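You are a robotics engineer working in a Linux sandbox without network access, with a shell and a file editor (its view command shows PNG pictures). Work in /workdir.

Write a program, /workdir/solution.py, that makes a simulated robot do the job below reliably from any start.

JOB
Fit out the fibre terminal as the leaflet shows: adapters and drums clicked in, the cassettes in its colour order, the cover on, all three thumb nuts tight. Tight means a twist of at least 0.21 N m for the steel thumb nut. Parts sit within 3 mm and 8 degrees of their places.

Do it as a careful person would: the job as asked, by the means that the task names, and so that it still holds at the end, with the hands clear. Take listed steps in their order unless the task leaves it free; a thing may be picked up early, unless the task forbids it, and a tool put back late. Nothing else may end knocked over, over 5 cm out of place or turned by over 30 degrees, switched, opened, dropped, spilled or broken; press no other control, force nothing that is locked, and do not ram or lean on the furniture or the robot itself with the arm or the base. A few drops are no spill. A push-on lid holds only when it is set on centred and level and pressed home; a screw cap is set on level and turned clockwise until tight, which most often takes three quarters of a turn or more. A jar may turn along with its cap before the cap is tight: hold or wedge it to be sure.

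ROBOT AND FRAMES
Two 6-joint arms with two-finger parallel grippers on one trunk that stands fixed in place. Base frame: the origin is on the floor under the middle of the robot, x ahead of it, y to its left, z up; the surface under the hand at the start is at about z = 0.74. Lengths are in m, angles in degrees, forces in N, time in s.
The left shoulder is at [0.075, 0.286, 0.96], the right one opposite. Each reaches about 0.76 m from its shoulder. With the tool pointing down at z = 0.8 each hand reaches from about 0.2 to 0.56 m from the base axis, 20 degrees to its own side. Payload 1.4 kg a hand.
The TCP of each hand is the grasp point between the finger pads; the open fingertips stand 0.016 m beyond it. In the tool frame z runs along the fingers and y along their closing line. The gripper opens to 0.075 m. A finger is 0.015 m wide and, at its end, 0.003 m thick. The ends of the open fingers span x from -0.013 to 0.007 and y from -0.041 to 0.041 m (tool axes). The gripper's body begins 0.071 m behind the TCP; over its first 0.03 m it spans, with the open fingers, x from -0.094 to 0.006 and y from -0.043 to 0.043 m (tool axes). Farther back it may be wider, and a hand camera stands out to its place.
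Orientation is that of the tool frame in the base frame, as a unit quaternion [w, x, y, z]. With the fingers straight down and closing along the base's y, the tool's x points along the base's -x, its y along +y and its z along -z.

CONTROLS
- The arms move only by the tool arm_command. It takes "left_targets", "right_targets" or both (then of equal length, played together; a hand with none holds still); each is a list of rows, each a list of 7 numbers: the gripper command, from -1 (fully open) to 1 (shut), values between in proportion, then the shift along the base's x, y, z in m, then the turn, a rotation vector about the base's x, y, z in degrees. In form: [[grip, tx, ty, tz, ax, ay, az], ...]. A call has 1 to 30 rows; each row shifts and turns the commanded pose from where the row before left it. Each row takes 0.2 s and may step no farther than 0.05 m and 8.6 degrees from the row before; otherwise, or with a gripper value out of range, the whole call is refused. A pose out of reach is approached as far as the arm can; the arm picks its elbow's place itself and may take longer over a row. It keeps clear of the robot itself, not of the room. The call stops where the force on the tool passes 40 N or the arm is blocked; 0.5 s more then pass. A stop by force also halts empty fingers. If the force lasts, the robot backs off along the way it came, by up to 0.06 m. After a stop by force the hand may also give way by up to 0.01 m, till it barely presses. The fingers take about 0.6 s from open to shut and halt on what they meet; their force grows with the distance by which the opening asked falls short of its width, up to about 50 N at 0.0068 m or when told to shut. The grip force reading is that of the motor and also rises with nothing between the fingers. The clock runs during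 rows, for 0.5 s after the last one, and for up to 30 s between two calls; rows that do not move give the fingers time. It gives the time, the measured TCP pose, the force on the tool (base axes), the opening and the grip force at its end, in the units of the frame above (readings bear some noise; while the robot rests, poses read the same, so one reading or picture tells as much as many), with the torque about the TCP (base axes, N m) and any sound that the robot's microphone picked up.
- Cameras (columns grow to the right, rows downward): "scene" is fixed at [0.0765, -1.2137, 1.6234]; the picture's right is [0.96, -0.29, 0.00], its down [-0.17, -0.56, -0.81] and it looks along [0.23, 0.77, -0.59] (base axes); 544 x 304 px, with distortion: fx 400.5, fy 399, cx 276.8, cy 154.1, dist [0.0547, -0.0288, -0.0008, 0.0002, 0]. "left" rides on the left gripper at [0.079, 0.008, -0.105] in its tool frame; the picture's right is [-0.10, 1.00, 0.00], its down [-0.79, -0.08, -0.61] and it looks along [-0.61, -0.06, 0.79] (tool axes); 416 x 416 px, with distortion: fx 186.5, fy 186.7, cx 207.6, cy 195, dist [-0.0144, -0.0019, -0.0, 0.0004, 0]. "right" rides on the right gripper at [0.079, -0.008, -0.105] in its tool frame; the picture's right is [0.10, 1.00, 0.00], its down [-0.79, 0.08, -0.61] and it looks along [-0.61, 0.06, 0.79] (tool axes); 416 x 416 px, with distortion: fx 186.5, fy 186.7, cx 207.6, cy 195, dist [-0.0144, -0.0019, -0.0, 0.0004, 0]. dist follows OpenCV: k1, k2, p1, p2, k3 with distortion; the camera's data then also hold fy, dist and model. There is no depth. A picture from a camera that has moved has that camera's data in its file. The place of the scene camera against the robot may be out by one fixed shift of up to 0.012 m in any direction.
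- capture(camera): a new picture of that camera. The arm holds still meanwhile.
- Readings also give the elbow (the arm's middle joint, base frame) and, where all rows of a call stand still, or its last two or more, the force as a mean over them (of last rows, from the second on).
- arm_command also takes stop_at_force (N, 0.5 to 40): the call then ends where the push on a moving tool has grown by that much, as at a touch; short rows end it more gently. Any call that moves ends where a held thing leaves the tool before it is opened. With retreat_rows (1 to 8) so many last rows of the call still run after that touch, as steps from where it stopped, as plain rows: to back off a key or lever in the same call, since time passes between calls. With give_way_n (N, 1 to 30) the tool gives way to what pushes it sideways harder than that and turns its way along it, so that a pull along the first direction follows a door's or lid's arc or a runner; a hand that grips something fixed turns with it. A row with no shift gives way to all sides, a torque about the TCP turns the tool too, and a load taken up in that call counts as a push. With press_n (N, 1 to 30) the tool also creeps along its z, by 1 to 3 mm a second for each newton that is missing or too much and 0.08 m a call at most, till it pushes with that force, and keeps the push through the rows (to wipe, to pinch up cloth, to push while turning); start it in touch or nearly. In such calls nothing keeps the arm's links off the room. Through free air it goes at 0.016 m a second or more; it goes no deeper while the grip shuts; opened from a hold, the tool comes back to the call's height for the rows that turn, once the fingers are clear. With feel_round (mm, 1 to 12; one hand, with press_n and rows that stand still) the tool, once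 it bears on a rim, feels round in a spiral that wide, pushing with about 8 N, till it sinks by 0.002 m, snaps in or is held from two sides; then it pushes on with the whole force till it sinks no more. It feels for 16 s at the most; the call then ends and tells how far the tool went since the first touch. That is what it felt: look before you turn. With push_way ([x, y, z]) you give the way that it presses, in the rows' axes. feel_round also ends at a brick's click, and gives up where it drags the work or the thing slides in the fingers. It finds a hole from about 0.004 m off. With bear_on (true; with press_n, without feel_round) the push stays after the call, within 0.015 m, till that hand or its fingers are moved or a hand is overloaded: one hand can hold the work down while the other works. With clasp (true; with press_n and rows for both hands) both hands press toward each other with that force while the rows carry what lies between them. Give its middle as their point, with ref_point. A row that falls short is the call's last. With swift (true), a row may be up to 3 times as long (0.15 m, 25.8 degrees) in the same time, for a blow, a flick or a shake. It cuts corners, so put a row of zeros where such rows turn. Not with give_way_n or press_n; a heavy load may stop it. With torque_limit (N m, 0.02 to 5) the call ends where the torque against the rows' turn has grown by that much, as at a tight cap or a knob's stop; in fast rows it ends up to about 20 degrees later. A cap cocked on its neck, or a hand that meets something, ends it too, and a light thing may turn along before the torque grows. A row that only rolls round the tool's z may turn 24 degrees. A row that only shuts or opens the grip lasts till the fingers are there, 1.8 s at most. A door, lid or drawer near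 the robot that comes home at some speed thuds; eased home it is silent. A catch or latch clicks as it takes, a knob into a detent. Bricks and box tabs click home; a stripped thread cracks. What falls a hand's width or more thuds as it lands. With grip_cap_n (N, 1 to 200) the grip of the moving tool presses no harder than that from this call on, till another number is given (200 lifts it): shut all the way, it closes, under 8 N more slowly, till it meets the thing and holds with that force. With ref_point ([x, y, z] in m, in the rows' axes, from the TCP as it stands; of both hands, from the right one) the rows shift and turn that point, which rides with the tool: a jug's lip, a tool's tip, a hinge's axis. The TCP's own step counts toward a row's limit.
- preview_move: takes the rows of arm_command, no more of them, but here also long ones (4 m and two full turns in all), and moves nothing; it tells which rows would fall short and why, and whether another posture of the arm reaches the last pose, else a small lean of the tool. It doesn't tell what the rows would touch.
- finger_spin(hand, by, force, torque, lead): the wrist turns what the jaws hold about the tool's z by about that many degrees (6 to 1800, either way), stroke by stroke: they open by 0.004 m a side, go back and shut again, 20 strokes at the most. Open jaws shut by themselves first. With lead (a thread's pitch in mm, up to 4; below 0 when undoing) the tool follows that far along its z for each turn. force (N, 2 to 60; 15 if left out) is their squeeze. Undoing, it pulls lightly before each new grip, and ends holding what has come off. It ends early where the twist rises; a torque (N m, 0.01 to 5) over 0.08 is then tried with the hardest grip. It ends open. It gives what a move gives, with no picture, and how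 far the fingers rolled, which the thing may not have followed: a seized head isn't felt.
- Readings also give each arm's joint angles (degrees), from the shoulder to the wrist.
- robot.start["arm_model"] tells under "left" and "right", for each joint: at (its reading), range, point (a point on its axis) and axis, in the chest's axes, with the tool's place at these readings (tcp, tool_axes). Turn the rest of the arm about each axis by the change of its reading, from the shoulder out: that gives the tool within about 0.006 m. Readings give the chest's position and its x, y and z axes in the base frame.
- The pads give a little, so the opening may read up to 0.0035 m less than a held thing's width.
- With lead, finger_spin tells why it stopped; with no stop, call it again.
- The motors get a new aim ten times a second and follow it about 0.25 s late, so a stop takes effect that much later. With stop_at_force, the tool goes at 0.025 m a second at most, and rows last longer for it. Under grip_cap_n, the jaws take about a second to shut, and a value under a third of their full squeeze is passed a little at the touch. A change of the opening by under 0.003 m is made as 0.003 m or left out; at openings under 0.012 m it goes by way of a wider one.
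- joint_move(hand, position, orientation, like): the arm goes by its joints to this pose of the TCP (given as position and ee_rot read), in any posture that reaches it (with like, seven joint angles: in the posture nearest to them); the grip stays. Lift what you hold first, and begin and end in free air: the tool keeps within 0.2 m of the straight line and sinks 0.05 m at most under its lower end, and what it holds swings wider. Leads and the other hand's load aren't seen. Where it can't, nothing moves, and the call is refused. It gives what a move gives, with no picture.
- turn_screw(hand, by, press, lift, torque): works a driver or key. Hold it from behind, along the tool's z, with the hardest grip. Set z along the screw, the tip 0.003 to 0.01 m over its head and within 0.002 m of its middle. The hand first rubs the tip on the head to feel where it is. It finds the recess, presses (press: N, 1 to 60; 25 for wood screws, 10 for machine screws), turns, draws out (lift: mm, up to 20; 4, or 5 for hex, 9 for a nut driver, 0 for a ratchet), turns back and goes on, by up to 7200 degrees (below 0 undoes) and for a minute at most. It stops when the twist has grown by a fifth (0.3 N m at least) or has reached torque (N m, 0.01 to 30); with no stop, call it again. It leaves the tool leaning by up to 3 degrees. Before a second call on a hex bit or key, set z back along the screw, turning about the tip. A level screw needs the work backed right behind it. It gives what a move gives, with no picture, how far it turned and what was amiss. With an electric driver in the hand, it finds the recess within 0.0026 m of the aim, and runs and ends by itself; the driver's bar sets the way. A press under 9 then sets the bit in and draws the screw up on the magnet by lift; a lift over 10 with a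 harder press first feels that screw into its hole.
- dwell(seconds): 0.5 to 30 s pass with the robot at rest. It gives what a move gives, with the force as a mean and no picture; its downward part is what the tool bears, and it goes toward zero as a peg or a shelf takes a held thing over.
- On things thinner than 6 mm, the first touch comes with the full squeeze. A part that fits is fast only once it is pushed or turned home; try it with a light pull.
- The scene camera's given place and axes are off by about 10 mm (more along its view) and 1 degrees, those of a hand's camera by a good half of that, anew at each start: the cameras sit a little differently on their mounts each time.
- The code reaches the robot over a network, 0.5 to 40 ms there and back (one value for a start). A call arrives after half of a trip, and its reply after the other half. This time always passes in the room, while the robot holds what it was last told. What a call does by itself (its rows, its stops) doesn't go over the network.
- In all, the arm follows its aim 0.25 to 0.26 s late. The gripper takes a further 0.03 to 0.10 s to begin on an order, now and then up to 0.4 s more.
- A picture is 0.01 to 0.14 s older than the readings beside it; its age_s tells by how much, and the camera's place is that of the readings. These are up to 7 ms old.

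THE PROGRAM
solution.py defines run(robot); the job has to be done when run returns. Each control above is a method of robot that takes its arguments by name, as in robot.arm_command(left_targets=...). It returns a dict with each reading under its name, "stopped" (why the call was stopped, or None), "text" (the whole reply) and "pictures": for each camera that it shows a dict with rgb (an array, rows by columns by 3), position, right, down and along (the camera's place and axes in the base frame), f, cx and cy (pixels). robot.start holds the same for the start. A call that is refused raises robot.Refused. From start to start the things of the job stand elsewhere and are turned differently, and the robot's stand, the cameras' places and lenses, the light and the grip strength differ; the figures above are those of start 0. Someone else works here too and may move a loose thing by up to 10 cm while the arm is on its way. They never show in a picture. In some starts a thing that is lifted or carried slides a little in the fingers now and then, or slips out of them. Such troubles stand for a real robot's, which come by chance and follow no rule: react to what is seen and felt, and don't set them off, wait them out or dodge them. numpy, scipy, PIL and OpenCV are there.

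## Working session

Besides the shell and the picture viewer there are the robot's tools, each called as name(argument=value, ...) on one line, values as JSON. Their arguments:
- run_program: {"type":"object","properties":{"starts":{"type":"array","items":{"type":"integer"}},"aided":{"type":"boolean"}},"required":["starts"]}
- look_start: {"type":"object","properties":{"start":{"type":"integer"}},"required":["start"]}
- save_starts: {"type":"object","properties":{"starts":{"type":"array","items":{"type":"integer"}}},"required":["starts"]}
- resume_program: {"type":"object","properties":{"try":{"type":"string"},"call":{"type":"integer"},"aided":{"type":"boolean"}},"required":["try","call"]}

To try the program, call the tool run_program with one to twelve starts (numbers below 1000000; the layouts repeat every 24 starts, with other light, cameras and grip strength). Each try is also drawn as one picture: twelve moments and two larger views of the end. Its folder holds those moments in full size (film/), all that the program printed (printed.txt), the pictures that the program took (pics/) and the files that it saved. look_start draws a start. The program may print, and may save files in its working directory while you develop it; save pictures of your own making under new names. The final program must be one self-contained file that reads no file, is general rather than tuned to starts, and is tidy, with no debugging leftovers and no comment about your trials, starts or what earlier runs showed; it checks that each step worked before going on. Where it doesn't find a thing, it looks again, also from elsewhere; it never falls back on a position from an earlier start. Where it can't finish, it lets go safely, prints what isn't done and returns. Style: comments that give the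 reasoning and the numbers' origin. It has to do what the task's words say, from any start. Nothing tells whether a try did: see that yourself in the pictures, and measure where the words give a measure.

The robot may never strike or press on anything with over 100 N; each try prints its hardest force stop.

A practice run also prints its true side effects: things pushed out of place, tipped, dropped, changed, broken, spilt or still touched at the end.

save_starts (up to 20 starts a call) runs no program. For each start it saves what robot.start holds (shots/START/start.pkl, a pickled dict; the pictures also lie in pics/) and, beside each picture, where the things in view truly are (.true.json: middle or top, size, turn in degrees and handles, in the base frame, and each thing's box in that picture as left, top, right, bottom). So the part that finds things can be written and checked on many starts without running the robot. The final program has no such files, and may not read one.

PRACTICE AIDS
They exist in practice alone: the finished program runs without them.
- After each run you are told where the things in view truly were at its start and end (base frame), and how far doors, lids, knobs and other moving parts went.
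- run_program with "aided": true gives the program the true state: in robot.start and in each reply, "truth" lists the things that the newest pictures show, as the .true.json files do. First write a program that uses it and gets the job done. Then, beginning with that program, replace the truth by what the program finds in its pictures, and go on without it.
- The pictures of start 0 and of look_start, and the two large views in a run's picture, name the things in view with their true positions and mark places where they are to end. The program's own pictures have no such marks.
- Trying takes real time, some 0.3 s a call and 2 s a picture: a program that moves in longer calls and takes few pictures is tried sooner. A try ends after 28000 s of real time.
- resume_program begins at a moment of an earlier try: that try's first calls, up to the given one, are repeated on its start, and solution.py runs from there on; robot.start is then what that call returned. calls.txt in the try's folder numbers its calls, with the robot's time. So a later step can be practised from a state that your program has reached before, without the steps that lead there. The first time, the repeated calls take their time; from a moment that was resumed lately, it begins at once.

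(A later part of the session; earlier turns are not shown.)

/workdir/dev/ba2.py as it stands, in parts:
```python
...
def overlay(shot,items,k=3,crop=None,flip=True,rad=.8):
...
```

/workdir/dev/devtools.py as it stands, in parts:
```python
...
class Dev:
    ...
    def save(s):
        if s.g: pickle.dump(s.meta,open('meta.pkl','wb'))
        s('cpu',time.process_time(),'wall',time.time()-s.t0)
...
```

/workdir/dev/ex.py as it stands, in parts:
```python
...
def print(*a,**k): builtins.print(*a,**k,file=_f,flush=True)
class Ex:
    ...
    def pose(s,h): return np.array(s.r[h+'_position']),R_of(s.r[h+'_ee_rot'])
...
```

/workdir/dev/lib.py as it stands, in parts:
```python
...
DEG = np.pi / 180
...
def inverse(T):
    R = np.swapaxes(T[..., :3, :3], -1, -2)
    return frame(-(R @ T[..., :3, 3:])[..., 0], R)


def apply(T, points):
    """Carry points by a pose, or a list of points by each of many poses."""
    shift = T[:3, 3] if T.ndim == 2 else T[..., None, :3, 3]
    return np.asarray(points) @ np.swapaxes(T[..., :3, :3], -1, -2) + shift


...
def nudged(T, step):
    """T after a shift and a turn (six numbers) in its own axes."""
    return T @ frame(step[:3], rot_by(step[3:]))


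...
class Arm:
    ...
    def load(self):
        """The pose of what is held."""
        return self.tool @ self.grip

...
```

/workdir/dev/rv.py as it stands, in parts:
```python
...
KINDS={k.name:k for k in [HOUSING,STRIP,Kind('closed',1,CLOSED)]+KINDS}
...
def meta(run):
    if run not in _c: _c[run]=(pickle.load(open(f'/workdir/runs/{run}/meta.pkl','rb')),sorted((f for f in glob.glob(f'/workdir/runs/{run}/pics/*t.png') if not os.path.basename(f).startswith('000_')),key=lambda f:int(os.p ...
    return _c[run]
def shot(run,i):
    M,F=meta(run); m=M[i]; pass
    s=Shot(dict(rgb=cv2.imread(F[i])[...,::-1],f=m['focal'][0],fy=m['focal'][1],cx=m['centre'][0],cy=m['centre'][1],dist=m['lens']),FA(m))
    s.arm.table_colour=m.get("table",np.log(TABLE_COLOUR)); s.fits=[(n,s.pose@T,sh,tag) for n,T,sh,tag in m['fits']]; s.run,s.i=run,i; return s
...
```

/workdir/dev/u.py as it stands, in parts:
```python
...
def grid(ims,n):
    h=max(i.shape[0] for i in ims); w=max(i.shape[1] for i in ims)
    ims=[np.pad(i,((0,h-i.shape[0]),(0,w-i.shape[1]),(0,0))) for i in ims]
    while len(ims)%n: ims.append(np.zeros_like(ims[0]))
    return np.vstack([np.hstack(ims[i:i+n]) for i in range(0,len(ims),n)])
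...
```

View /workdir/v/a.png

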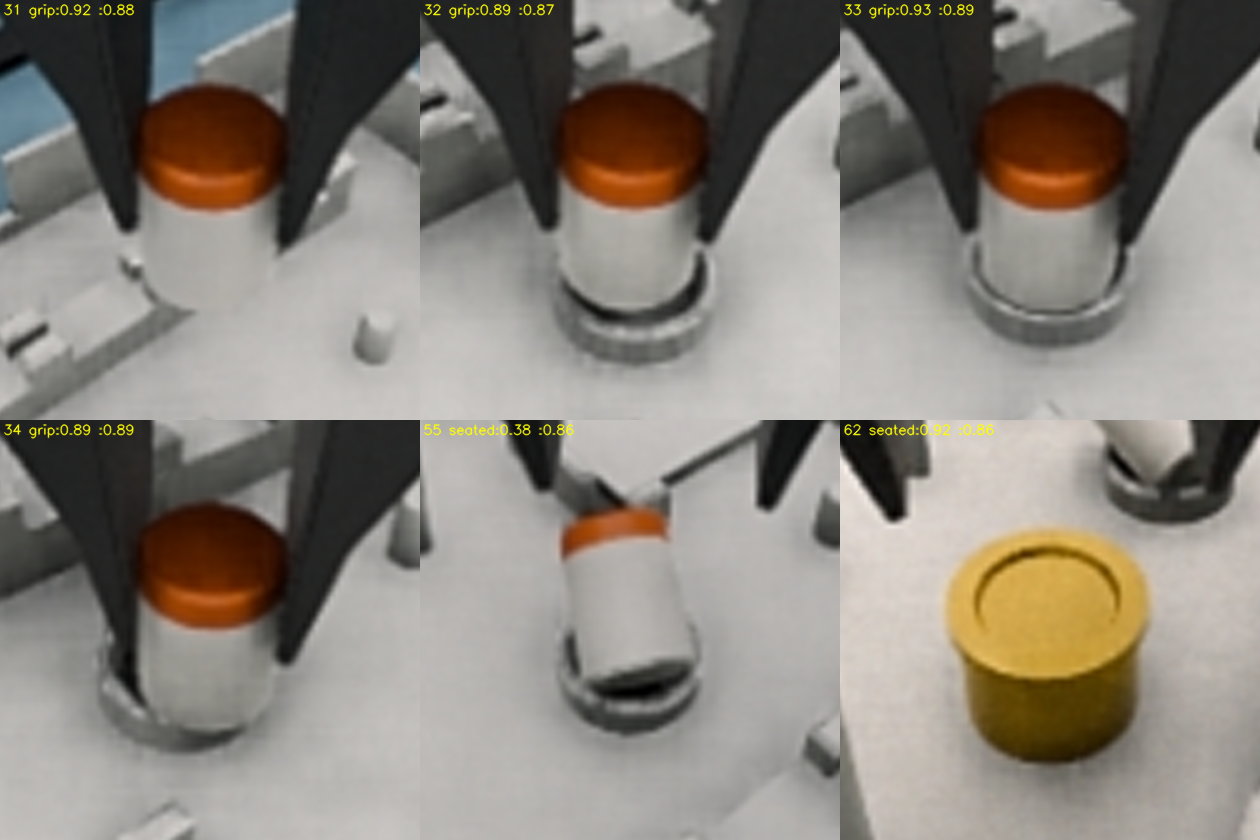

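```bash
cd /workdir; cat > dev/lg <<'E'
#!/bin/bash
# lg RUN t0 t1 [grep pattern]
sed -E 's/ +/ /g; s/\[ /[/g; s/ \]/]/g; s/-0\.([] ])/0\1/g; s/\.([] ])/\1/g' /workdir/runs/$1/log.txt | awk -F'[][ s]' -v a=$2 -v b=$3 '$2>=a && $2<=b' | grep -v " stock " | grep -E "${4:-.}" | cut -c1-${W:-150}
E
cat > dev/cl <<'E'
#!/bin/bash
# cl RUN c0 c1
awk -v a=$2 -v b=$3 '$1>=a && $1<=b' /workdir/runs/$1/calls.log | grep -v " dwe " | sed -E 's/ +/ /g; s/\[ /[/g; s/ \]/]/g; s/-0\.([] ])/0\1/g; s/\.([] ])/\1/g; s/,//g' | cut -c1-${W:-170}
E
chmod +x dev/lg dev/cl; dev/cl 018_start149 93 102; dev/lg 018_start159 125 222 "took|grip|landed|rested|inside|wigg"; dev/lg 018_start162 125 194 "took|grip|landed|rested|inside|wigg|push"
```

```text
93 155.6 arm r 2 g0.04 [1.3 1.7 -40.1] [0 0 0] > [366.2 -353.6 58.4] [0.7 -0.5 1.8] [0.06 0.03 -0.02] 36.0 0.0 
94 156.3 arm r 1 g0.04 [0.3 -0.2 -3.6] [0 0 0] > [367 -353 53.3] [-0.8 -0.1 1.2] [0.03 0.02 0.01] 36.0 0.0 
97 158.2 arm r 1 g0.04 [0.2 0.6 0] [0 0 0] > [366.5 -353 52.7] [-0.8 -0.3 1.3] [0.0 0.01 -0.02] 36.0 0.1 
98 160.6 arm r 9 g0.04 [-3.7 0.6 -40.1] [0.1 0.8 0] > [365.8 -352.6 16.6] [-1.8 0.8 5.2] [-0.08 -0.01 -0.04] 36.0 0.1 
99 161.3 arm r 1 g0.04 [3.9 -0.6 16] [-0.1 -0.8 0] > [362.2 -352.6 21.4] [0.3 0.3 -2.2] [0.0 -0.07 -0.05] 36.0 0.1 
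100 162.0 arm r 1 g0.04 [3.3 -0.4 5.3] [0 0 0] > [367.9 -353.3 28.2] [-0.7 0.3 0.8] [0.0 0.0 0.0] 36.0 0.1 
101 162.9 arm r 1 g1.00 [0 0 0] [0 0 0] {'grip_cap_n': 200} > [367.8 -353.4 28.7] [0.0 0.7 -0.5] [0.04 -0.01 -0.04] 21.1 49.8 
102 163.8 arm r 2 g1.00 [-0.2 0 35.1] [0 0 0] > [368.3 -353.1 62.8] [-0.1 -0.1 -1.0] [-0.01 -0.05 -0.02] 21.1 50.3 
[174s c104 p29] took capsule error 0.15 20.6 [-0.5 0 -0.8 0 -0.1 0]
[176s c107 p30] grip 20.6 [0 0 0 0 0.8 0] 0.81 free [5.2 0 -6.8 0 4.7 0] 0.9
[182s c110 p31] grip 20.6 [0.2 0 0 0 -0.1 0] 0.65 free [5.7 0.3 -7 0 3.8 0] 0.91
[186s c115 p32] grip 20.6 [-0.2 0 0 0 0.4 0] 0.92 free [-0.2 0 -0.1 0 0.5 0] 0.92
[190s c118 p32] landed [-5.1 -1.1 2.3 0 1.5 0] depth 5.9
[191s c120 p33] grip 20.6 [0.3 0 0 0 -0.4 0] 0.79 free [-6.7 0.1 3.4 0 3.6 0] 0.63
[191s c120 p33] inside [-4.7 -1.2 2.4 -0.1 1.1 0]
[194s c124 p34] grip 20.6 [-0.2 0.1 0 0 0.3 0] 0.94 free [-0.1 0.1 -0.3 0 0.7 0] 0.93
[198s c127 p34] landed [-5.4 -0.9 1 0.1 1.3 0] depth 5.9
[199s c129 p35] grip 20.6 [0.3 0 0 0 -0.3 0] 0.86 free [-6.9 0 3.6 0 3.6 0] 0.75
[199s c129 p35] inside [-4.4 -1.2 2.4 0 0.8 0]
[202s c133 p36] grip 20.6 [-0.2 0 0 0 0.4 0] 0.91 free [-0.2 0 -0.1 0 0.6 0] 0.91
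[205s c135 p36] landed [-4.4 -0.6 1.2 0.1 1.1 0] depth 5.9
[206s c137 p37] grip 20.6 [0.2 0 0 0 -0.3 0] 0.87 free [1 0 -0.7 0 -0.2 0] 0.9
[206s c137 p37] inside [-3.5 -0.9 2.5 0 0.7 0]
[209s c141 p38] grip 20.6 [-0.2 0 0 0 0.2 0] 0.88 free [-0.2 0 0 0 0.4 0] 0.87
[213s c144 p38] landed [-5.5 -0.4 1.1 0 1.3 0] depth 5.9
[214s c146 p39] grip 20.6 [0.3 0 -0.1 0 -0.2 0] 0.91 free [-7 0 3.7 0 3.8 0] 0.67
[214s c146 p39] inside [-4.7 -0.1 2.3 0 0.9 0]
[217s c150 p40] grip 20.6 [-0.2 0 0 0 0.1 0] 0.91 free [0.1 0 -0.2 0 0.2 0] 0.92
[220s c152 p40] landed [-5.8 -0.7 0.5 0 1.7 0] depth 5.9
[222s c154 p41] grip 20.6 [0 0 0 0 0 0] 0.82 free [-10.9 -0.1 8.2 0.1 -10.7 0] 0.64
[222s c154 p41] inside [-5.3 0.1 2.2 -0.1 1.5 0]
[172s c107 p29] took capsule error 2.96 20.9 [0 0 -1.4 0 -0.4 0]
[174s c110 p30] grip 20.9 [3.3 0 0 0 0 0] 0.55 free [7.3 0.1 -7.6 -0.1 4.6 0] 0.82
[179s c113 p31] grip 20.9 [0.5 0.1 0 0 -0.5 0] 0.85 free [1.3 0.3 -0.8 -0.1 -0.5 0] 0.88
[184s c118 p32] grip 20.9 [-0.4 0.1 0 0 0.5 0] 0.82 free [0.2 0.2 -0.6 -0.1 0.7 0] 0.85
[187s c121 p32] landed [-2.9 0.3 2.1 0 0.8 -0.1] depth 5.9
[188s c123 p33] grip 20.9 [0.1 0 -0.1 0 0 0] 0.77 free [-6.1 0 3.5 0 4 0] 0.75
[188s c123 p33] inside [-2.5 0.6 2.7 0 0.8 0]
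[190s c125 p33] push 8 [-2.4 -0.9 1.9] [-1.6 -0.9 8.2] 
```

```bash
cd /workdir; cat src/d_vision.py
```

```text
# ---------------------------------------------------------------- pictures

# Spreads (mm, radians) of what is known about a pose before a picture is fitted.
UNKNOWN = np.array([50, 50, 50, 0.3, 0.3, 0.3])
STANDING = np.array([50, 50, 1.0, 0.004, 0.004, 1.0])
LEANING = np.array([50, 50, 1.0, 0.15, 0.15, 1.0])
TABLE_COLOUR = np.array([160.0, 183, 190])  # in white light
# What will do to know a part again from close by, where the hand shades it and steel mirrors the hand.
AKIN = dict(orange="warm", brown="warm", yellow="warm", steel="grey")


class Shot:
    """One picture of a hand camera, with the state of its arm and the known things that hide the table."""

    def __init__(self, picture, arm, clutter=()):
        self.clutter = clutter
        self.rgb = np.ascontiguousarray(picture["rgb"])
        self.size = np.array(self.rgb.shape[1::-1])
        self.focal = np.array([picture["f"], picture["fy"]])
        self.centre = np.array([picture["cx"], picture["cy"]])
        self.lens = np.array(picture["dist"], float)
        self.arm, self.q, self.opening = arm, arm.q.copy(), arm.opening
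        self.refresh()

    def refresh(self):
        """Work out the camera's place anew, from what is now known about the arm."""
        self.tool = self.arm.true_pose(self.q)
        self.pose = self.tool @ self.arm.mount
        self._fingers = self._grain = self._image = self._colours = None

    @property
    def image(self):
        if self._image is None:
            self._image = cv2.GaussianBlur(self.rgb.astype(np.float32), (0, 0), 0.6)
        return self._image

    @property
    def fingers(self):
        """Mask of the pixels that the hand itself takes up."""
        if self._fingers is None:
            mask = np.zeros(self.rgb.shape[:2], np.uint8)
            for piece in hand_pieces(self.opening):
                corners = np.clip(self.pixels(apply(self.tool, piece)), -2000, 2000)
                cv2.fillConvexPoly(mask, cv2.convexHull((corners * 8).astype(np.int32)), 1, shift=3)
            self._fingers = cv2.dilate(mask, np.ones((3, 3))) > 0
        return self._fingers

    @property
    def grain(self):
        """Edge normals as complex numbers of twice their angle, of size near 1 at a clear edge."""
        if self._grain is None:
            gx, gy = (cv2.Sobel(self.image, -1, *d, scale=1 / 8) for d in ((1, 0), (0, 1)))
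            xx, yy, xy = (cv2.GaussianBlur(g.mean(2), (0, 0), 0.5) for g in (gx * gx, gy * gy, gx * gy))
            faint = 4.0  # grey levels a pixel; the grain of a bare surface stays below it
            self._grain = (xx - yy + 2j * xy) / (xx + yy + faint ** 2) * ~self.fingers
        return self._grain

    @property
    def colours(self):
        """Masks of the colours, judged against the blue of the table to undo cast and exposure.

        The limits part the clusters that the parts' pixels form, from full glare to shade.
        """
        if self._colours is None:
            light = np.log(self.image + 10)
            ground = patch(np.arange(300, 760, 8), span(560, 8), 0)
            ground = ground[np.linalg.norm(ground - self.pose[:3, 3], axis=1) < 2 * self.pose[2, 3]]
            ground = ground[self.shows(ground, self.clutter)]
            u, v = self.pixels(ground).astype(int).T
            r, g, b = light[v, u].T
            table = light[v, u][(b - r > 0.07) & (b - r < 0.55) & (abs(2 * g - r - b - 0.07) < 0.1) & (g > 4.5)]
            if len(table) > 150:
                self.arm.table_colour = np.median(table[table[:, 1] >= np.percentile(table[:, 1], 40)], 0)
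            r, g, b = np.moveaxis(light - self.arm.table_colour, -1, 0)
            cool, lime, bright = b - r, g - (r + b) / 2, (r + g + b) / 3
            warm = cool < -0.32
            green = ~warm & (lime > 0.09 + 0.3 * np.maximum(cool, 0))
            blue = ~green & (cool > 0.03) & ((lime < 0.12 * cool - 0.045) | (cool > 0.5))
            R, G, B = np.moveaxis(np.exp(light - self.arm.table_colour) * TABLE_COLOUR, -1, 0)
            yellow = warm & (G - B > 0.62 * (R - B)) & (bright > 0.1 + 0.6 * cool)
            red, dull = (cool < -0.38) & ~yellow, bright < 0.45 * cool - 0.03
            plain = ~green & ~blue & (cool > -0.38)
            self._colours = dict(
                green=green, blue=blue, yellow=yellow, orange=red & ~dull, brown=red & dull,
                black=plain & (bright < np.where(cool < -0.06, -0.28, -0.6)),
                pale=plain & ~yellow & (cool < -0.09) & (bright > -0.28),
                table=plain & (cool > -0.08) & (bright > -0.45))
            self._colours.update(steel=self._colours["pale"], warm=warm, grey=plain & (cool < -0.07))
        return self._colours

    def pixels(self, points):
        local = (points - self.pose[:3, 3]) @ self.pose[:3, :3]
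        depth = np.maximum(local[..., 2], 1.0)
        x, y = local[..., 0] / depth, local[..., 1] / depth
        r = np.minimum(x * x + y * y, 4)
        k1, k2, p1, p2 = self.lens[:4]
        gain = 1 + k1 * r + k2 * r * r
        u = x * gain + 2 * p1 * x * y + p2 * (r + 2 * x * x)
        v = y * gain + 2 * p2 * x * y + p1 * (r + 2 * y * y)
        return np.stack([u, v], -1) * self.focal + self.centre

    def plan_view(self, xs, ys, z):
        """The picture laid on a level grid, and where the grid is in free view."""
        points = np.stack(np.broadcast_arrays(xs[:, None], ys, z), -1)
        return self.sample(self.pixels(points)), self.shows(points)

    def sample(self, uv, image=None):
        return cv2.remap(self.image if image is None else image, uv.astype(np.float32), None,
                         cv2.INTER_CUBIC, borderMode=cv2.BORDER_REPLICATE)

    def shows(self, points, others=()):
        """Which points are in the picture and hidden neither by the hand nor by other things."""
        uv = self.pixels(points)
        seen = (uv > 2).all(-1) & (uv < self.size - 3).all(-1)
        u, v = np.rint(uv[seen]).astype(int).T
        seen[seen] = ~self.fingers[v, u]
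        for shape, pose in others:
            back = inverse(pose)
            seen[seen] = ~shape.hides(apply(back, self.pose[:3, 3]), apply(back, points[seen]), 0.3)
        return seen

    def visible(self, shape, pose, others=()):
        edges = shape.edges(apply(inverse(pose), self.pose[:3, 3]))
        seen = self.shows(apply(pose, edges[0]), others)
        return [part[seen] for part in edges]

    def normals(self, pose, points, ways):
        """Pixels of edge points, the edges' normals there, and pixels per mm along them."""
        uv = self.pixels(apply(pose, points))
        along = self.pixels(apply(pose, points + ways)) - uv
        scale = np.linalg.norm(along, axis=-1) + 1e-9
        return uv, along[..., ::-1] * [-1, 1] / scale[..., None], scale

    def measure(self, pose, points, ways, runs, radius):
        """For each edge point: how far the picture's edge lies off it (pixels), the weight
        of that finding, and how the point moves across its edge with a step of the pose."""
        uv, normal, scale = self.normals(pose, points, ways)
        offsets = span(radius + 0.5, 0.5)
        profile = self.sample(uv[:, None] + normal[:, None] * offsets[:, None])
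        slope, offsets = profile[:, 2:] - profile[:, :-2], offsets[1:-1]
        # Averaging with the neighbours on the same edge brings out faint edges.
        joined = (runs[1:] == runs[:-1]).astype(np.float32)
        total = slope.copy()
        total[1:] += slope[:-1] * joined[:, None, None]
        total[:-1] += slope[1:] * joined[:, None, None]
        g = np.sqrt((total ** 2).mean(2)) / (1 + np.r_[0, joined] + np.r_[joined, 0])[:, None]
        peak = (g[:, 1:-1] >= g[:, :-2]) & (g[:, 1:-1] > np.maximum(g[:, 2:], 2))
        appeal = peak * np.sqrt(g[:, 1:-1]) * np.exp(-0.5 * (offsets[1:-1] / (0.6 * radius)) ** 2)
        best, row, found = appeal.argmax(1) + 1, np.arange(len(g)), peak.any(1)
        a, b, c = g[row, best - 1], g[row, best], g[row, best + 1]
        off = found * (offsets[best] + 0.25 * (a - c) / np.minimum(a - 2 * b + c, -1e-6))
        weight = found * np.minimum(b / 20, 1) * np.minimum(scale, 1)
        relative = inverse(self.pose) @ pose
        local = apply(relative, points)
        pull = normal * self.focal / local[:, 2:]
        pull = np.c_[pull, -(pull * local[:, :2]).sum(1) / local[:, 2]] @ relative[:3, :3]
        return off, weight, np.c_[pull, np.cross(points, pull)]

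    def fit(self, shape, pose, spread, radii=(3, 2, 2, 1.5), others=(), anchor=None):
        """The pose near the given one that lays the shape's edges on the picture's, and the
        share of its edge points that then lie within 0.8 pixel of one."""
        anchor = pose if anchor is None else anchor
        prior = np.diag(np.asarray(spread, float) ** -2)
        for i, radius in enumerate(radii):
            if i % 3 == 0:
                edges = self.visible(shape, pose, others)
            if len(edges[0]) < 12:
                return pose, 0.0
            off, weight, J = self.measure(pose, *edges, radius)
            step, back = np.zeros(6), prior @ step_to(pose, anchor)
            for width in (0.6, 0.25, 0.2, 0.2):
                w = weight / (1 + ((off - J @ step) / (radius * width)) ** 2) ** 1.5
                step = np.linalg.solve(J.T @ (J * w[:, None]) + prior, J.T @ (w * off) + back)
            pose = nudged(pose, step)
        return pose, float(np.mean((abs(off - J @ step) < 0.8) & (weight > 0)))

    def scan(self, shape, poses, others=(), most=160):
        """How well the shape's edges agree with the picture at each of many similar poses."""
        points, ways, _ = self.visible(shape, poses[len(poses) // 2], others)
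        if len(points) < 12:
            return np.zeros(len(poses))
        thinned = slice(None, None, len(points) // most + 1)
        uv, normal, _ = self.normals(poses, points[thinned], ways[thinned])
        u, v = np.moveaxis(np.clip(np.rint(uv), 0, self.size - 1).astype(int), -1, 0)
        return (self.grain[v, u] * (normal[..., 0] - 1j * normal[..., 1]) ** 2).real.mean(-1)

    def search(self, shape, poses, spread, others=(), tries=3, radii=(3, 2, 2, 1.5)):
        """Fit from the most promising of many poses; the best result and its share of edges."""
        scores = self.scan(shape, poses, others)
        corners = self.pixels(apply(poses, [shape.low, shape.high])).reshape(len(poses), -1)
        results = []
        for _ in range(tries):
            i = scores.argmax()
            results.append(self.fit(shape, poses[i], spread, radii, others))
            scores[abs(corners - corners[i]).max(1) < 3] = -1
        return max(results, key=lambda result: result[1])


def best_oblong(field, xs, ys, half, border, yaws):
    """Pose of the oblong that holds most of a field (+1 to -1 on a level grid) and
    has least of it in a border, between the given distances, round it."""
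    reach = span(np.hypot(*half) + border[1], xs[1] - xs[0])
    grid = np.stack(np.broadcast_arrays(reach[:, None], reach, 0), -1)
    found = []
    for yaw in np.multiply(yaws, DEG):
        beyond = (abs(grid @ rot(2, yaw))[..., :2] - half).max(-1)
        inside, outside = beyond < 0, (beyond > border[0]) & (beyond < border[1])
        kernel = inside / inside.sum() - 0.7 * outside / outside.sum()
        score = cv2.filter2D(field.astype(np.float32), -1, kernel.astype(np.float32), borderType=cv2.BORDER_CONSTANT)
        i, j = np.unravel_index(score.argmax(), score.shape)
        found.append((score[i, j], xs[i], ys[j], yaw))
    return flat(*max(found)[1:])


def find_housing(shot):
    """The housing's pose in a picture from above, or None.

    It is sought as a pale, colourless oblong on the blue table; the fit of its
    inner ribs and pins then tells it from the leaflet and shows how it is turned.
    """
    xs, ys = np.arange(200, 900, 6), np.arange(-500, 500, 6)
    view, seen = shot.plan_view(xs, ys, 15)
    blueness = (view[..., 2] - view[..., 0]) / (view.mean(-1) + 10)
    pale = (blueness < np.percentile(blueness[seen], 75) / 3) & (view.min(-1) > 90)
    pale &= np.hypot(xs[:, None] - shot.pose[0, 3], ys - shot.pose[1, 3]) < 1.3 * shot.pose[2, 3] + 150
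    guess = best_oblong(np.where(pale, 1, -1) * seen * (xs[:, None] < 800), xs, ys, HOUSING.half, (5, 25), range(0, 180, 6))
    results = [refind_housing(shot, guess @ flat(0, 0, quarter * 90 * DEG), 25, tries=2) for quarter in range(4)]
    # Before calibration the table may seem tipped by 6 degrees and 25 mm too high or low.
    doubts = [sign * size * np.eye(6)[i] for i, size in ((2, 15), (3, 5 * DEG), (4, 5 * DEG)) for sign in (1, -1)]
    for doubt, (pose, _) in itertools.product(doubts, list(results)):
        if max(share for _, share in results) < 0.75:
            results.append(refind_housing(shot, slid_along_view(shot, pose, doubt), 10, tries=1))
    pose, share = max(results, key=lambda result: result[1])
    DEV.fit(shot, 'housing', pose, share, 'find')  #dbg
    return pose if share > 0.7 else None


def slid_along_view(shot, pose, step):
    """The pose after a step, put back on its line of sight."""
    eye, changed = shot.pose[:3, 3], nudged(pose, step)
    sight = pose[:3, 3] - eye
    return frame(eye + sight * (changed[2, 3] - eye[2]) / sight[2], changed[:3, :3])


def refind_housing(shot, guess, reach, others=(), tries=3, shape=HOUSING.shape):
    """Fit the housing within reach (mm) and reach / 4 degrees of a guess, however it is tipped."""
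    poses = around(guess, span(reach, 2.5), span(reach / 4, 1.5))
    return shot.search(shape, poses, UNKNOWN, others, tries, (6, 5, 4, 3, 2, 2, 1.5))


def paint_match(shot, kind, poses, others=(), akin=False):
    """How well the kind's colours lie at each pose, up to 1, and whether it would be in view.

    Its marks should show their colours, and a border round the first should not.
    """
    def hits(colour, points):
        points = apply(poses, points)
        seen = shot.shows(points, others)
        u, v = np.moveaxis(np.rint(shot.pixels(points) * seen[..., None]).astype(int), -1, 0)
        return np.array([shot.colours[AKIN.get(colour, colour) if akin else colour][v, u] & seen, seen])

    def share(hit, seen):
        return hit.sum(1) / np.maximum(seen.sum(1), 1), seen.mean(1)

    colour, points = kind.marks[0]
    ways = circle(24) if kind.round else circle(24) / abs(circle(24)).max(1, keepdims=True)
    border = (points.mean(0) + ways * (np.ptp(points, axis=0) / 2 + 7)) * [1, 1, 0]
    top, foot = (hits(colour, border + (LID if kind is COVER else z) * UP) for z in (kind.height, 0))
    # On the camera's side the part's flank shows, so there the border lies at its foot.
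    # From close by it is less clear which side that is, and both heights have to agree.
    middle = apply(poses, [points.mean(0)])
    facing = ((apply(poses, border) - middle) * (shot.pose[:3, 3] - middle))[..., :2].sum(-1) > 0
    spill, border_seen = share(*(top & foot if akin else np.where(facing, foot, top)))
    shares, seen = np.array([share(*hits(colour, points)) for colour, points in kind.marks]).transpose(1, 0, 2)
    return (shares[0] + shares.mean(0)) / 2 - 2 * spill, (seen.min(0) > 0.5) & (seen[0] > 0.8) & (border_seen > 0.6)


def best_painted(shot, kind, poses, others=(), akin=False):
    """The middle one of the poses at which the kind's colours lie best, and its match."""
    match = paint_match(shot, kind, poses, others, akin)[0]
    best = np.flatnonzero(match > match.max() - 0.03)
    corners = apply(poses[best], kind.corners).reshape(len(best), -1)
    i = best[np.linalg.norm(corners - corners.mean(0), axis=1).argmin()]
    return poses[i], match[i]


def spot(shot, kind, z, others=()):
    """Poses at the height z where the picture shows the kind's colours, with their matches."""
    colour, points = kind.marks[0]
    middle = points.mean(0)
    size = np.sqrt(np.prod(np.ptp(points[:, :2], axis=0) + 4))
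    reach = span(max(1.3 * shot.pose[2, 3], 280), 2)
    xs, ys = (shot.pose[i, 3] + reach for i in (0, 1))
    grid = np.stack(np.broadcast_arrays(xs[:, None], ys, z + middle[2]), -1)
    mask = shot.sample(shot.pixels(grid), shot.colours[colour].astype(np.float32)) * shot.shows(grid)
    blobs = cv2.GaussianBlur(mask, (0, 0), size / 7) - 0.8 * cv2.GaussianBlur(mask, (0, 0), size / 3.5)
    peaks = np.argwhere((blobs == cv2.dilate(blobs, np.ones((9, 9)))) & (blobs > 0.2))
    found = []
    for i, j in sorted(peaks, key=lambda peak: -blobs[tuple(peak)])[:2 * kind.count + 8]:
        turns = [0] if kind.round else span(175, 7) if kind is COVER else span(85, 15)
        step = max(3, size / 10)
        poses = around(flat(xs[i], ys[j], 0, z), span(max(3 * step, 11), step), turns) @ frame(-middle * [1, 1, 0])
        pose, match = best_painted(shot, kind, poses)
        if match > 0.2:
            poses = around(pose, span(step, step / 3), [0] if kind.round else span(12, 3))
            pose = best_painted(shot, kind, poses)[0]
            match, seen = paint_match(shot, kind, pose[None], others)
            found += [(match[0], pose)] if seen[0] and match[0] > 0.35 else []
    found.sort(key=lambda spot: -spot[0])
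    return [spot for i, spot in enumerate(found) if all(apart(spot[1], p) > 1.4 * kind.radius for _, p in found[:i])]
```

```bash
cd /workdir; cat > dev/gs.py <<'E'
import re,sys,glob,numpy as np
for f in sorted(sum((glob.glob(f'/workdir/runs/{a}*/log.txt') for a in sys.argv[1:]),[])):
    kind=None;n=0;out=[]
    for l in open(f):
        m=re.match(r'\[(\d+)s c(\d+) p(\d+)\] (.*)',l)
        if not m: continue
        t=m[4]
        if t.startswith('took'): kind=t.split(' error')[0][5:]; n=0
        if t.startswith('grip'):
            v=[float(x) for x in re.findall(r'-?\d+\.?\d*',t)]; a,sa,b,sb=np.array(v[1:7]),v[7],np.array(v[8:14]),v[14]; n+=1
            acc=sb-0.008*np.linalg.norm((a-b)[:3])>sa+.09
            if kind!='capsule' and (acc or np.linalg.norm(a[:3])>(2.5 if n==1 else 1.2) or sa<.5): out.append(f'  p{m[3]} {kind} #{n} {a[[0,1,2,3,4]].tolist()} {sa} | {b[[0,1,2,3,4]].tolist()} {sb} {"ACC"*acc}'.replace(',','').replace('-0.0','0').replace('0.0 ','0 '))
    print(f.split('/')[3]); print('\n'.join(out))
E
python dev/gs.py 018; python - <<'E'
import json,glob
d=json.load(open(glob.glob('/workdir/shots/0/pics/*scene.true.json')[0] if glob.glob('/workdir/shots/0/pics/*scene.true.json') else glob.glob('/workdir/shots/0/**/*.true.json',recursive=True)[0]))
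d=d if isinstance(d,list) else list(d.values())[0]
print([x for x in d if 'caps' in str(x)])
E
```

```text
Traceback (most recent call last):
  File "/workdir/dev/gs.py", line 12, in <module>
    if kind!='capsule' and (acc or np.linalg.norm(a[:3])>(2.5 if n==1 else 1.2) or sa<.5): out.append(f'  p{m[3]} {kind} #{n} {a[[0,1,2,3,4]].tolist()} {sa} | {b[[0,1,2,3,4]].tolist()} {sb} {"ACC"*acc}'.replace(',','').replace('-0.0','0').replace('0.0 ','0 '))
                                                                                                                                                                                               ~~~~~^~~~
TypeError: can't multiply sequence by non-int of type 'numpy.bool'
Traceback (most recent call last):
  File "<stdin>", line 4, in <module>
TypeError: 'float' object is not iterable
```

```bash
cd /workdir; sed -i 's/"ACC"\*acc/"ACC"*bool(acc)/' dev/gs.py; python dev/gs.py 018; grep -h -A12 "desiccant" $(ls shots/0/*scene*.true.json shots/0/pics/*scene*.true.json 2>/dev/null | head -1) | tr -d ' \n' | grep -o '"desiccant[^}]*' | head -1 | cut -c1-300
```

```text
018_start144
  p49 green adapter #1 [-4.5 0 -0.1 0 -0.4] 0.96 | [-3.7 0 -0.8 0 -1.2] 0.97 
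  p79 splitter #1 [0 0.4 -0.2 0 3.2] 0.78 | [1.2 0.3 -2.6 0 1.2] 0.97 ACC
  p84 splitter #1 [-6.9 0.1 -0.1 0 1.3] 0.72 | [-2.7 0.1 -2.7 -0.1 0.1] 0.97 ACC
018_start147
  p61 green adapter #1 [-1.1 0.2 0 0 0] 0.65 | [2.0 0.2 2.2 -0.3 -12.9] 0.78 ACC
  p73 splitter #1 [-0.1 0.1 -0.2 0 1.3] 0.8 | [1.6 0 -2.0 0 0.4] 0.99 ACC
  p78 splitter #1 [-2.9 0.2 -0.5 0 0.2] 0.88 | [-0.6 0.2 -1.7 0.1 -0.3] 0.94 
018_start148
  p66 green adapter #1 [2.7 0.1 0 -0.1 0.4] 0.85 | [-9.2 0 10 0 23.7] 0.57 
  p82 splitter #1 [-5.4 0 0 0 2.1] 0.52 | [-3.5 0 -2.2 0 -0.3] 0.9 ACC
  p86 splitter #5 [1.3 0 0 0 0.5] 0.94 | [1.3 0 -0.1 -0.1 0.5] 0.94 
018_start149
  p65 drum #1 [4.4 0.2 0.2 0 -0.5] 0.78 | [2.8 0.3 0.9 0.1 0.6] 0.86 
  p75 grommet #1 [3.2 -0.1 0 0 0.0] 0.84 | [6.0 -0.1 -2.8 0 -3.2] 0.94 
  p79 grommet #5 [-1.2 -0.1 0 0 0.4] 0.83 | [4.3 0 -2.0 0 -18.6] 0.81 
018_start152
  p69 splitter #1 [1.3 0 -0.1 0.1 0.8] 0.74 | [4.8 0 -1.9 0.2 0.1] 0.96 ACC
  p72 splitter #4 [-1.6 0 0.1 0 -0.5] 0.8 | [-1.6 0.1 -0.9 -0.1 2.4] 0.81 
  p73 splitter #5 [1.3 0 0.1 0 0.0] 0.85 | [1.0 0 0.2 0 0.0] 0.83 
018_start158
  p30 drum #1 [6.1 -0.1 0.2 0 -0.1] 0.84 | [3.9 -0.2 1.7 0 0.7] 0.86 
  p65 drum #1 [2.9 -0.2 -0.2 0 -0.4] 0.78 | [4.2 -0.2 -0.9 0 -0.5] 0.85 
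018_start159

018_start162
  p53 drum #5 [-0.8 0 0.1 0 0.1] 0.63 | [-6.8 0.4 7.1 -0.1 -3.1] 0.86 ACC
  p60 drum #1 [6.4 0.2 0 0 -0.6] 0.84 | [-4.2 -0.1 2.5 0 7.1] 0.77 
  p66 drum #2 [-0.4 0 -0.1 0 0.9] 0.49 | [2.2 -0.1 -2.3 0 -0.1] 0.6 
  p72 grommet #1 [3.3 -0.2 0 0 -0.1] 0.55 | [7.4 0.1 -3.9 0 -8.7] 0.62 
  p75 grommet #4 [-2.2 -0.1 0 0 0.1] 0.62 | [2.7 0.3 -3.6 0 -2.7] 0.71 
  p76 grommet #5 [2.3 0.1 0 0 -0.3] 0.62 | [3.3 0.1 -0.1 0.1 -5.5] 0.69 
  p100 grommet #3 [0 0 0 0 0.0] 0.41 | [-0.6 0.1 -1.7 0 9.1] 0.42 
  p101 grommet #4 [-2.1 -0.1 0 0 0.1] 0.51 | [-0.6 0 -13.8 0 -9.6] 0.39 
018_start163
  p33 cover #1 [2.5 0 -0.4 0.1 0.1] 0.62 | [5.9 -0.4 -1.7 -0.5 0.3] 0.59 
018_start168

018_start171
  p43 cover #2 [0 0 0 -0.1 0] 0.47 | [0.7 -0.4 -1.4 -0.8 -0.1] 0.67 ACC
  p53 thumb nut #4 [1.0 0.1 0 0 -1.0] 0.6 | [-1.0 0.1 0.1 -0.1 8.0] 0.92 ACC
  p55 thumb nut #6 [-2.1 -0.1 0 0 1.6] 0.88 | [-2.8 -0.1 0.3 0 2.4] 0.9 
018_start172
  p47 cover #1 [2.8 -0.4 -0.2 -0.5 -0.6] 0.81 | [6.6 0.4 -1.7 0.2 -0.7] 0.71 
"desiccantcapsule","centre":[0.259,-0.522,0.755],"size":[0.022,0.022,0.03],"yaw":-138.0,"tilt":0,"foot_top_z":[0.74,0.77],"box":[259,252,268,265]
```

```bash
cd /workdir/dev; export OMP_NUM_THREADS=1 OPENBLAS_NUM_THREADS=1; cat > gs2.py <<'E'
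from rv import *
import re
R=defaultdict(list); G=[]
for f in sorted(glob.glob('/workdir/runs/018*/log.txt')):
    run=f.split('/')[3]; M=meta(run)[0]; n=9
    for l in open(f):
        m=re.match(r'\[(\d+)s c(\d+) p(\d+)\] (.*)',l)
        if not m: continue
        t=m[4]
        if t.startswith('took'): kind=t.split(' error')[0][5:]; n=0; took=[float(x) for x in re.findall(r'-?\d+\.?\d*',t)]
        if t.startswith('grip'):
            n+=1
            v=[float(x) for x in re.findall(r'-?\d+\.?\d*',t)]; a,sa,b,sb=np.array(v[1:7]),v[7],np.array(v[8:14]),v[14]
            T=[x for x in M[int(m[3])]['fits'] if x[3]=='grip'][0][1]
            acc=sb-0.008*np.linalg.norm((a-b)[:3])>sa+.09; s=(b if acc else a).copy(); s[3:]*=DEG
            E=T@inverse(nudged(np.eye(4),s))
            G.append((run,int(m[3]),kind,n,E))
            if n==1:
                top=np.array([0,0,KINDS[kind].height]); eye=inverse(E)[:3,3]; w=top-eye; w/=np.linalg.norm(w); u=np.array([-w[2],0,w[0]])
                d=apply(nudged(np.eye(4),np.r_[b[:3],b[3:]*DEG]),top)-top
                R[kind].append((d@u,d@w,b[4],np.degrees(np.arctan2(w[0],-w[2])),sb,v[0]))
pickle.dump(G,open('grips018.pkl','wb'))
for k,v in R.items():
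    v=np.array(v); print(k,len(v),'median u,w,pitch,view,share,open',np.median(v,0),'sd',1.48*np.median(abs(v-np.median(v,0)),0)[:3]); 
    if k in('drum','grommet','thumb nut','capsule'): print('   u',v[:,0],'\n   w',v[:,1],'\n   v',v[:,3].round())
E
python gs2.py
```

```text
blue adapter 4 median u,w,pitch,view,share,open [ 0.4  1.1 -0.6 44.   0.9 36.8] sd [0.5 1.2 1.5]
green adapter 17 median u,w,pitch,view,share,open [ 0.6  1.2  0.3 47.   0.9 37. ] sd [1.4 1.8 2.1]
splitter 7 median u,w,pitch,view,share,open [-0.2  2.6  0.1 62.4  1.  49. ] sd [1.2 3.7 0.6]
capsule 11 median u,w,pitch,view,share,open [ 1.  12.3  4.9 52.6  0.9 20.9] sd [1.5 1.9 0.4]
   u [-0.   0.2  2.4 -0.9  3.   1.3  2.1  0.  -0.9  1.   1.1] 
   w [10.7  8.1 12.4 10.3 13.6 13.6 13.  10.9 11.  14.  12.3] 
   v [48. 48. 60. 53. 52. 53. 53. 52. 54. 53. 46.]
drum 7 median u,w,pitch,view,share,open [ 1.6  2.3  0.5 57.2  0.8 31.9] sd [0.5 2.1 0.3]
   u [  1.3   1.9   3.9   0.8   1.6   2.  -10.1] 
   w [ 0.9  2.5  2.3  4.   1.3 -1.9  7.2] 
   v [57. 69. 53. 67. 53. 78. 46.]
grommet 6 median u,w,pitch,view,share,open [-0.2  5.3 -3.8 46.8  0.7 14. ] sd [0.4 0.6 1.3]
   u [ 1.2  0.2 -0.1 -0.2 -0.4 -0.6] 
   w [5.4 3.9 2.6 5.8 5.1 5.6] 
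   v [47. 47. 47. 46. 46. 47.]
cover 6 median u,w,pitch,view,share,open [ 0.2  2.7  0.1 53.9  0.7 13.7] sd [0.3 4.8 0.4]
thumb nut 5 median u,w,pitch,view,share,open [ 0.2 -0.6  1.5 45.7  1.  26.5] sd [1.  0.2 0.1]
   u [ 0.6  0.8 -1.1  0.2 -1.4] 
   w [ 2.1 -0.6 -1.  -0.6 -0.7] 
   v [43. 41. 50. 46. 51.]
```

```bash
cd /workdir/dev; export OMP_NUM_THREADS=1 OPENBLAS_NUM_THREADS=1; cat > t40.py <<'E'
from rv import *
G=pickle.load(open('grips018.pkl','rb')); ims=[]
def pick(kind,idx): 
    L=[g for g in G if g[2]==kind and g[3]==1]; return [L[i] for i in idx]
for run,i,kind,n,E in pick('capsule',[0,3,10])+pick('grommet',[0,1])+pick('drum',[0]):
    s=shot(run,i); ims.append(overlay(s,[(KINDS[kind].shape,s.pose@E)],7,420,rad=.7))
save('a',grid(ims,3))
E
python t40.py
```

```text
(no output)
```

View /workdir/v/a.png

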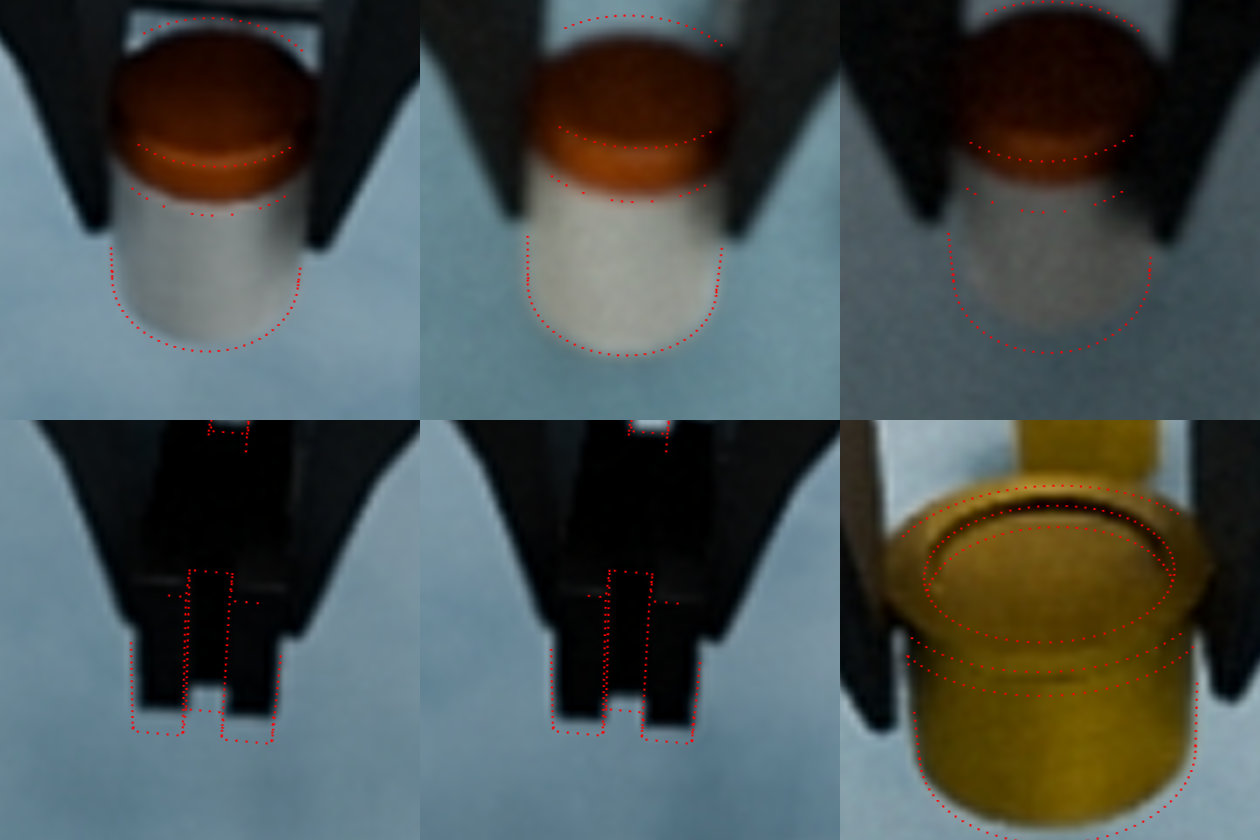

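```bash
cd /workdir/dev; export OMP_NUM_THREADS=1 OPENBLAS_NUM_THREADS=1; sed -n '/^class Shape/,$p' ../src/b_shapes.py | head -75; cat ../shots/0/pics/*.true.json ../shots/0/*.true.json 2>/dev/null | tr -d ' \n' | grep -o '"name":"[a-z]*","centre":[^]]*],"size":[^]]*]' | sed 's/"centre":[^]]*],//' | sort -u
```

```text
class Shape:
    """A solid of boxes (x0, x1, y0, y1, z0, z1) and upright tubes (x, y, outer radius,
    inner radius, z0, z1), with painted lines (start, end) and points along its edges."""

    def __init__(self, boxes=(), tubes=(), lines=(), spacing=1.5):
        self.boxes = np.sort(np.array(boxes, float).reshape(-1, 3, 2), 2)
        self.tubes = np.array(tubes, float).reshape(-1, 6)
        self.spacing = spacing
        runs = []
        for box, axis in itertools.product(self.boxes, range(3)):
            for corner in itertools.product(*[b[:1] if i == axis else b for i, b in enumerate(box)]):
                runs.append(self._run(corner, corner + np.ptp(box[axis]) * np.eye(3)[axis]))
        for x, y, outer, inner, z0, z1 in self.tubes:
            for r, z in itertools.product([r for r in (outer, inner) if r], (z0, z1)):
                a = np.linspace(0, 2 * np.pi, max(8, int(2 * np.pi * r / spacing)), endpoint=False)
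                c, s = np.cos(a), np.sin(a)
                runs.append(np.c_[x + r * c, y + r * s, 0 * a + z, -s, c, 0 * a])
        runs = [r[self._is_corner(r)] for r in runs]
        self.runs = runs + [self._run(*ends) for ends in np.array(lines, float).reshape(-1, 2, 3)]
        points = np.vstack(self.runs)[:, :3]
        self.low, self.high = points.min(0), points.max(0)
        self.radius = np.hypot(points[:, 0], points[:, 1]).max()

    def _run(self, a, b):
        """Rows of (point, direction) along a straight edge."""
        a, way = np.array(a), np.subtract(b, a)
        length = np.linalg.norm(way)
        n = max(2, round(length / self.spacing))
        return np.c_[a + np.outer((np.arange(n) + 0.5) / n, way), np.tile(way / length, (n, 1))]

    def _is_corner(self, run):
        """An edge shows where one or three of the four quarters round it are solid."""
        u = np.where(abs(run[:, 5:]) > 0.9, [1.0, 0, 0], UP)
        v = np.cross(run[:, 3:], u)
        solid = sum(self.distance(run[:, :3] + a * u + b * v) < 0 for a in (-0.2, 0.2) for b in (-0.2, 0.2))
        return solid % 2 == 1

    def distance(self, points):
        """How far points lie outside the solid (inside: below zero)."""
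        p = points[..., None, :]
        nearest = np.full(points.shape[:-1], np.inf)
        if len(self.boxes):
            gaps = np.maximum(self.boxes[..., 0] - p, p - self.boxes[..., 1])
            outside = np.sqrt((np.maximum(gaps, 0) ** 2).sum(-1))
            nearest = (outside + np.minimum(gaps.max(-1), 0)).min(-1)
        if len(self.tubes):
            x, y, outer, inner, z0, z1 = self.tubes.T
            r = np.hypot(p[..., 0] - x, p[..., 1] - y)
            a = np.maximum(r - outer, np.where(inner > 0, inner - r, -np.inf))
            b = np.maximum(z0 - p[..., 2], p[..., 2] - z1)
            outside = np.hypot(np.maximum(a, 0), np.maximum(b, 0))
            nearest = np.minimum(nearest, (outside + np.minimum(np.maximum(a, b), 0)).min(-1))
        return nearest

    def hides(self, eye, points, grow=-0.1):
        """Which points the solid, grown by so much, hides from the eye."""
        way = points - eye
        way = np.where(abs(way) < 1e-6, 1e-6, way)
        a = (self.boxes[..., 0] - grow - eye) / way[:, None]
        b = (self.boxes[..., 1] + grow - eye) / way[:, None]
        hidden = (np.maximum(np.minimum(a, b).max(2), 0) < np.minimum(np.maximum(a, b).min(2), 1)).any(1)
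        _, _, outer, inner, z0, z1 = self.tubes.T
        off = eye[:2] - self.tubes[:, :2]
        A, B, C = (way[:, :2] ** 2).sum(1)[:, None], way[:, :2] @ off.T, (off ** 2).sum(1)
        root = np.sqrt(np.maximum(B * B - A * (C - (outer + grow) ** 2), 0))
        a, b = (z0 - grow - eye[2]) / way[:, 2:], (z1 + grow - eye[2]) / way[:, 2:]
        enter = np.maximum(np.maximum((-B - root) / A, np.minimum(a, b)), 0)
        leave = np.minimum(np.minimum((-B + root) / A, np.maximum(a, b)), 1)
        widest = np.maximum(C + 2 * B * enter + A * enter ** 2, C + 2 * B * leave + A * leave ** 2)
        bore = np.where(inner > 0, np.maximum(inner - grow, 0), 0)
        return hidden | ((enter < leave) & (widest > bore ** 2)).any(1)

    def edges(self, eye):
        """Points, directions and run numbers of the edges and outlines that the eye sees."""
        runs = list(self.runs)
"name":"bluesplicecassette","size":[0.1,0.056,0.009]
"name":"brownsplicecassette","size":[0.1,0.056,0.009]
"name":"cablegrommet","size":[0.029,0.015,0.022]
"name":"clearcover","size":[0.26,0.21,0.057]
"name":"desiccantcapsule","size":[0.022,0.022,0.03]
"name":"greensplicecassette","size":[0.1,0.056,0.009]
"name":"orangesplicecassette","size":[0.1,0.056,0.009]
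"name":"singleadapter","size":[0.022,0.038,0.009]
"name":"splittercartridge","size":[0.08,0.05,0.012]
"name":"terminalhousing","size":[0.26,0.21,0.074]
"name":"twinadapter","size":[0.035,0.038,0.009]
```

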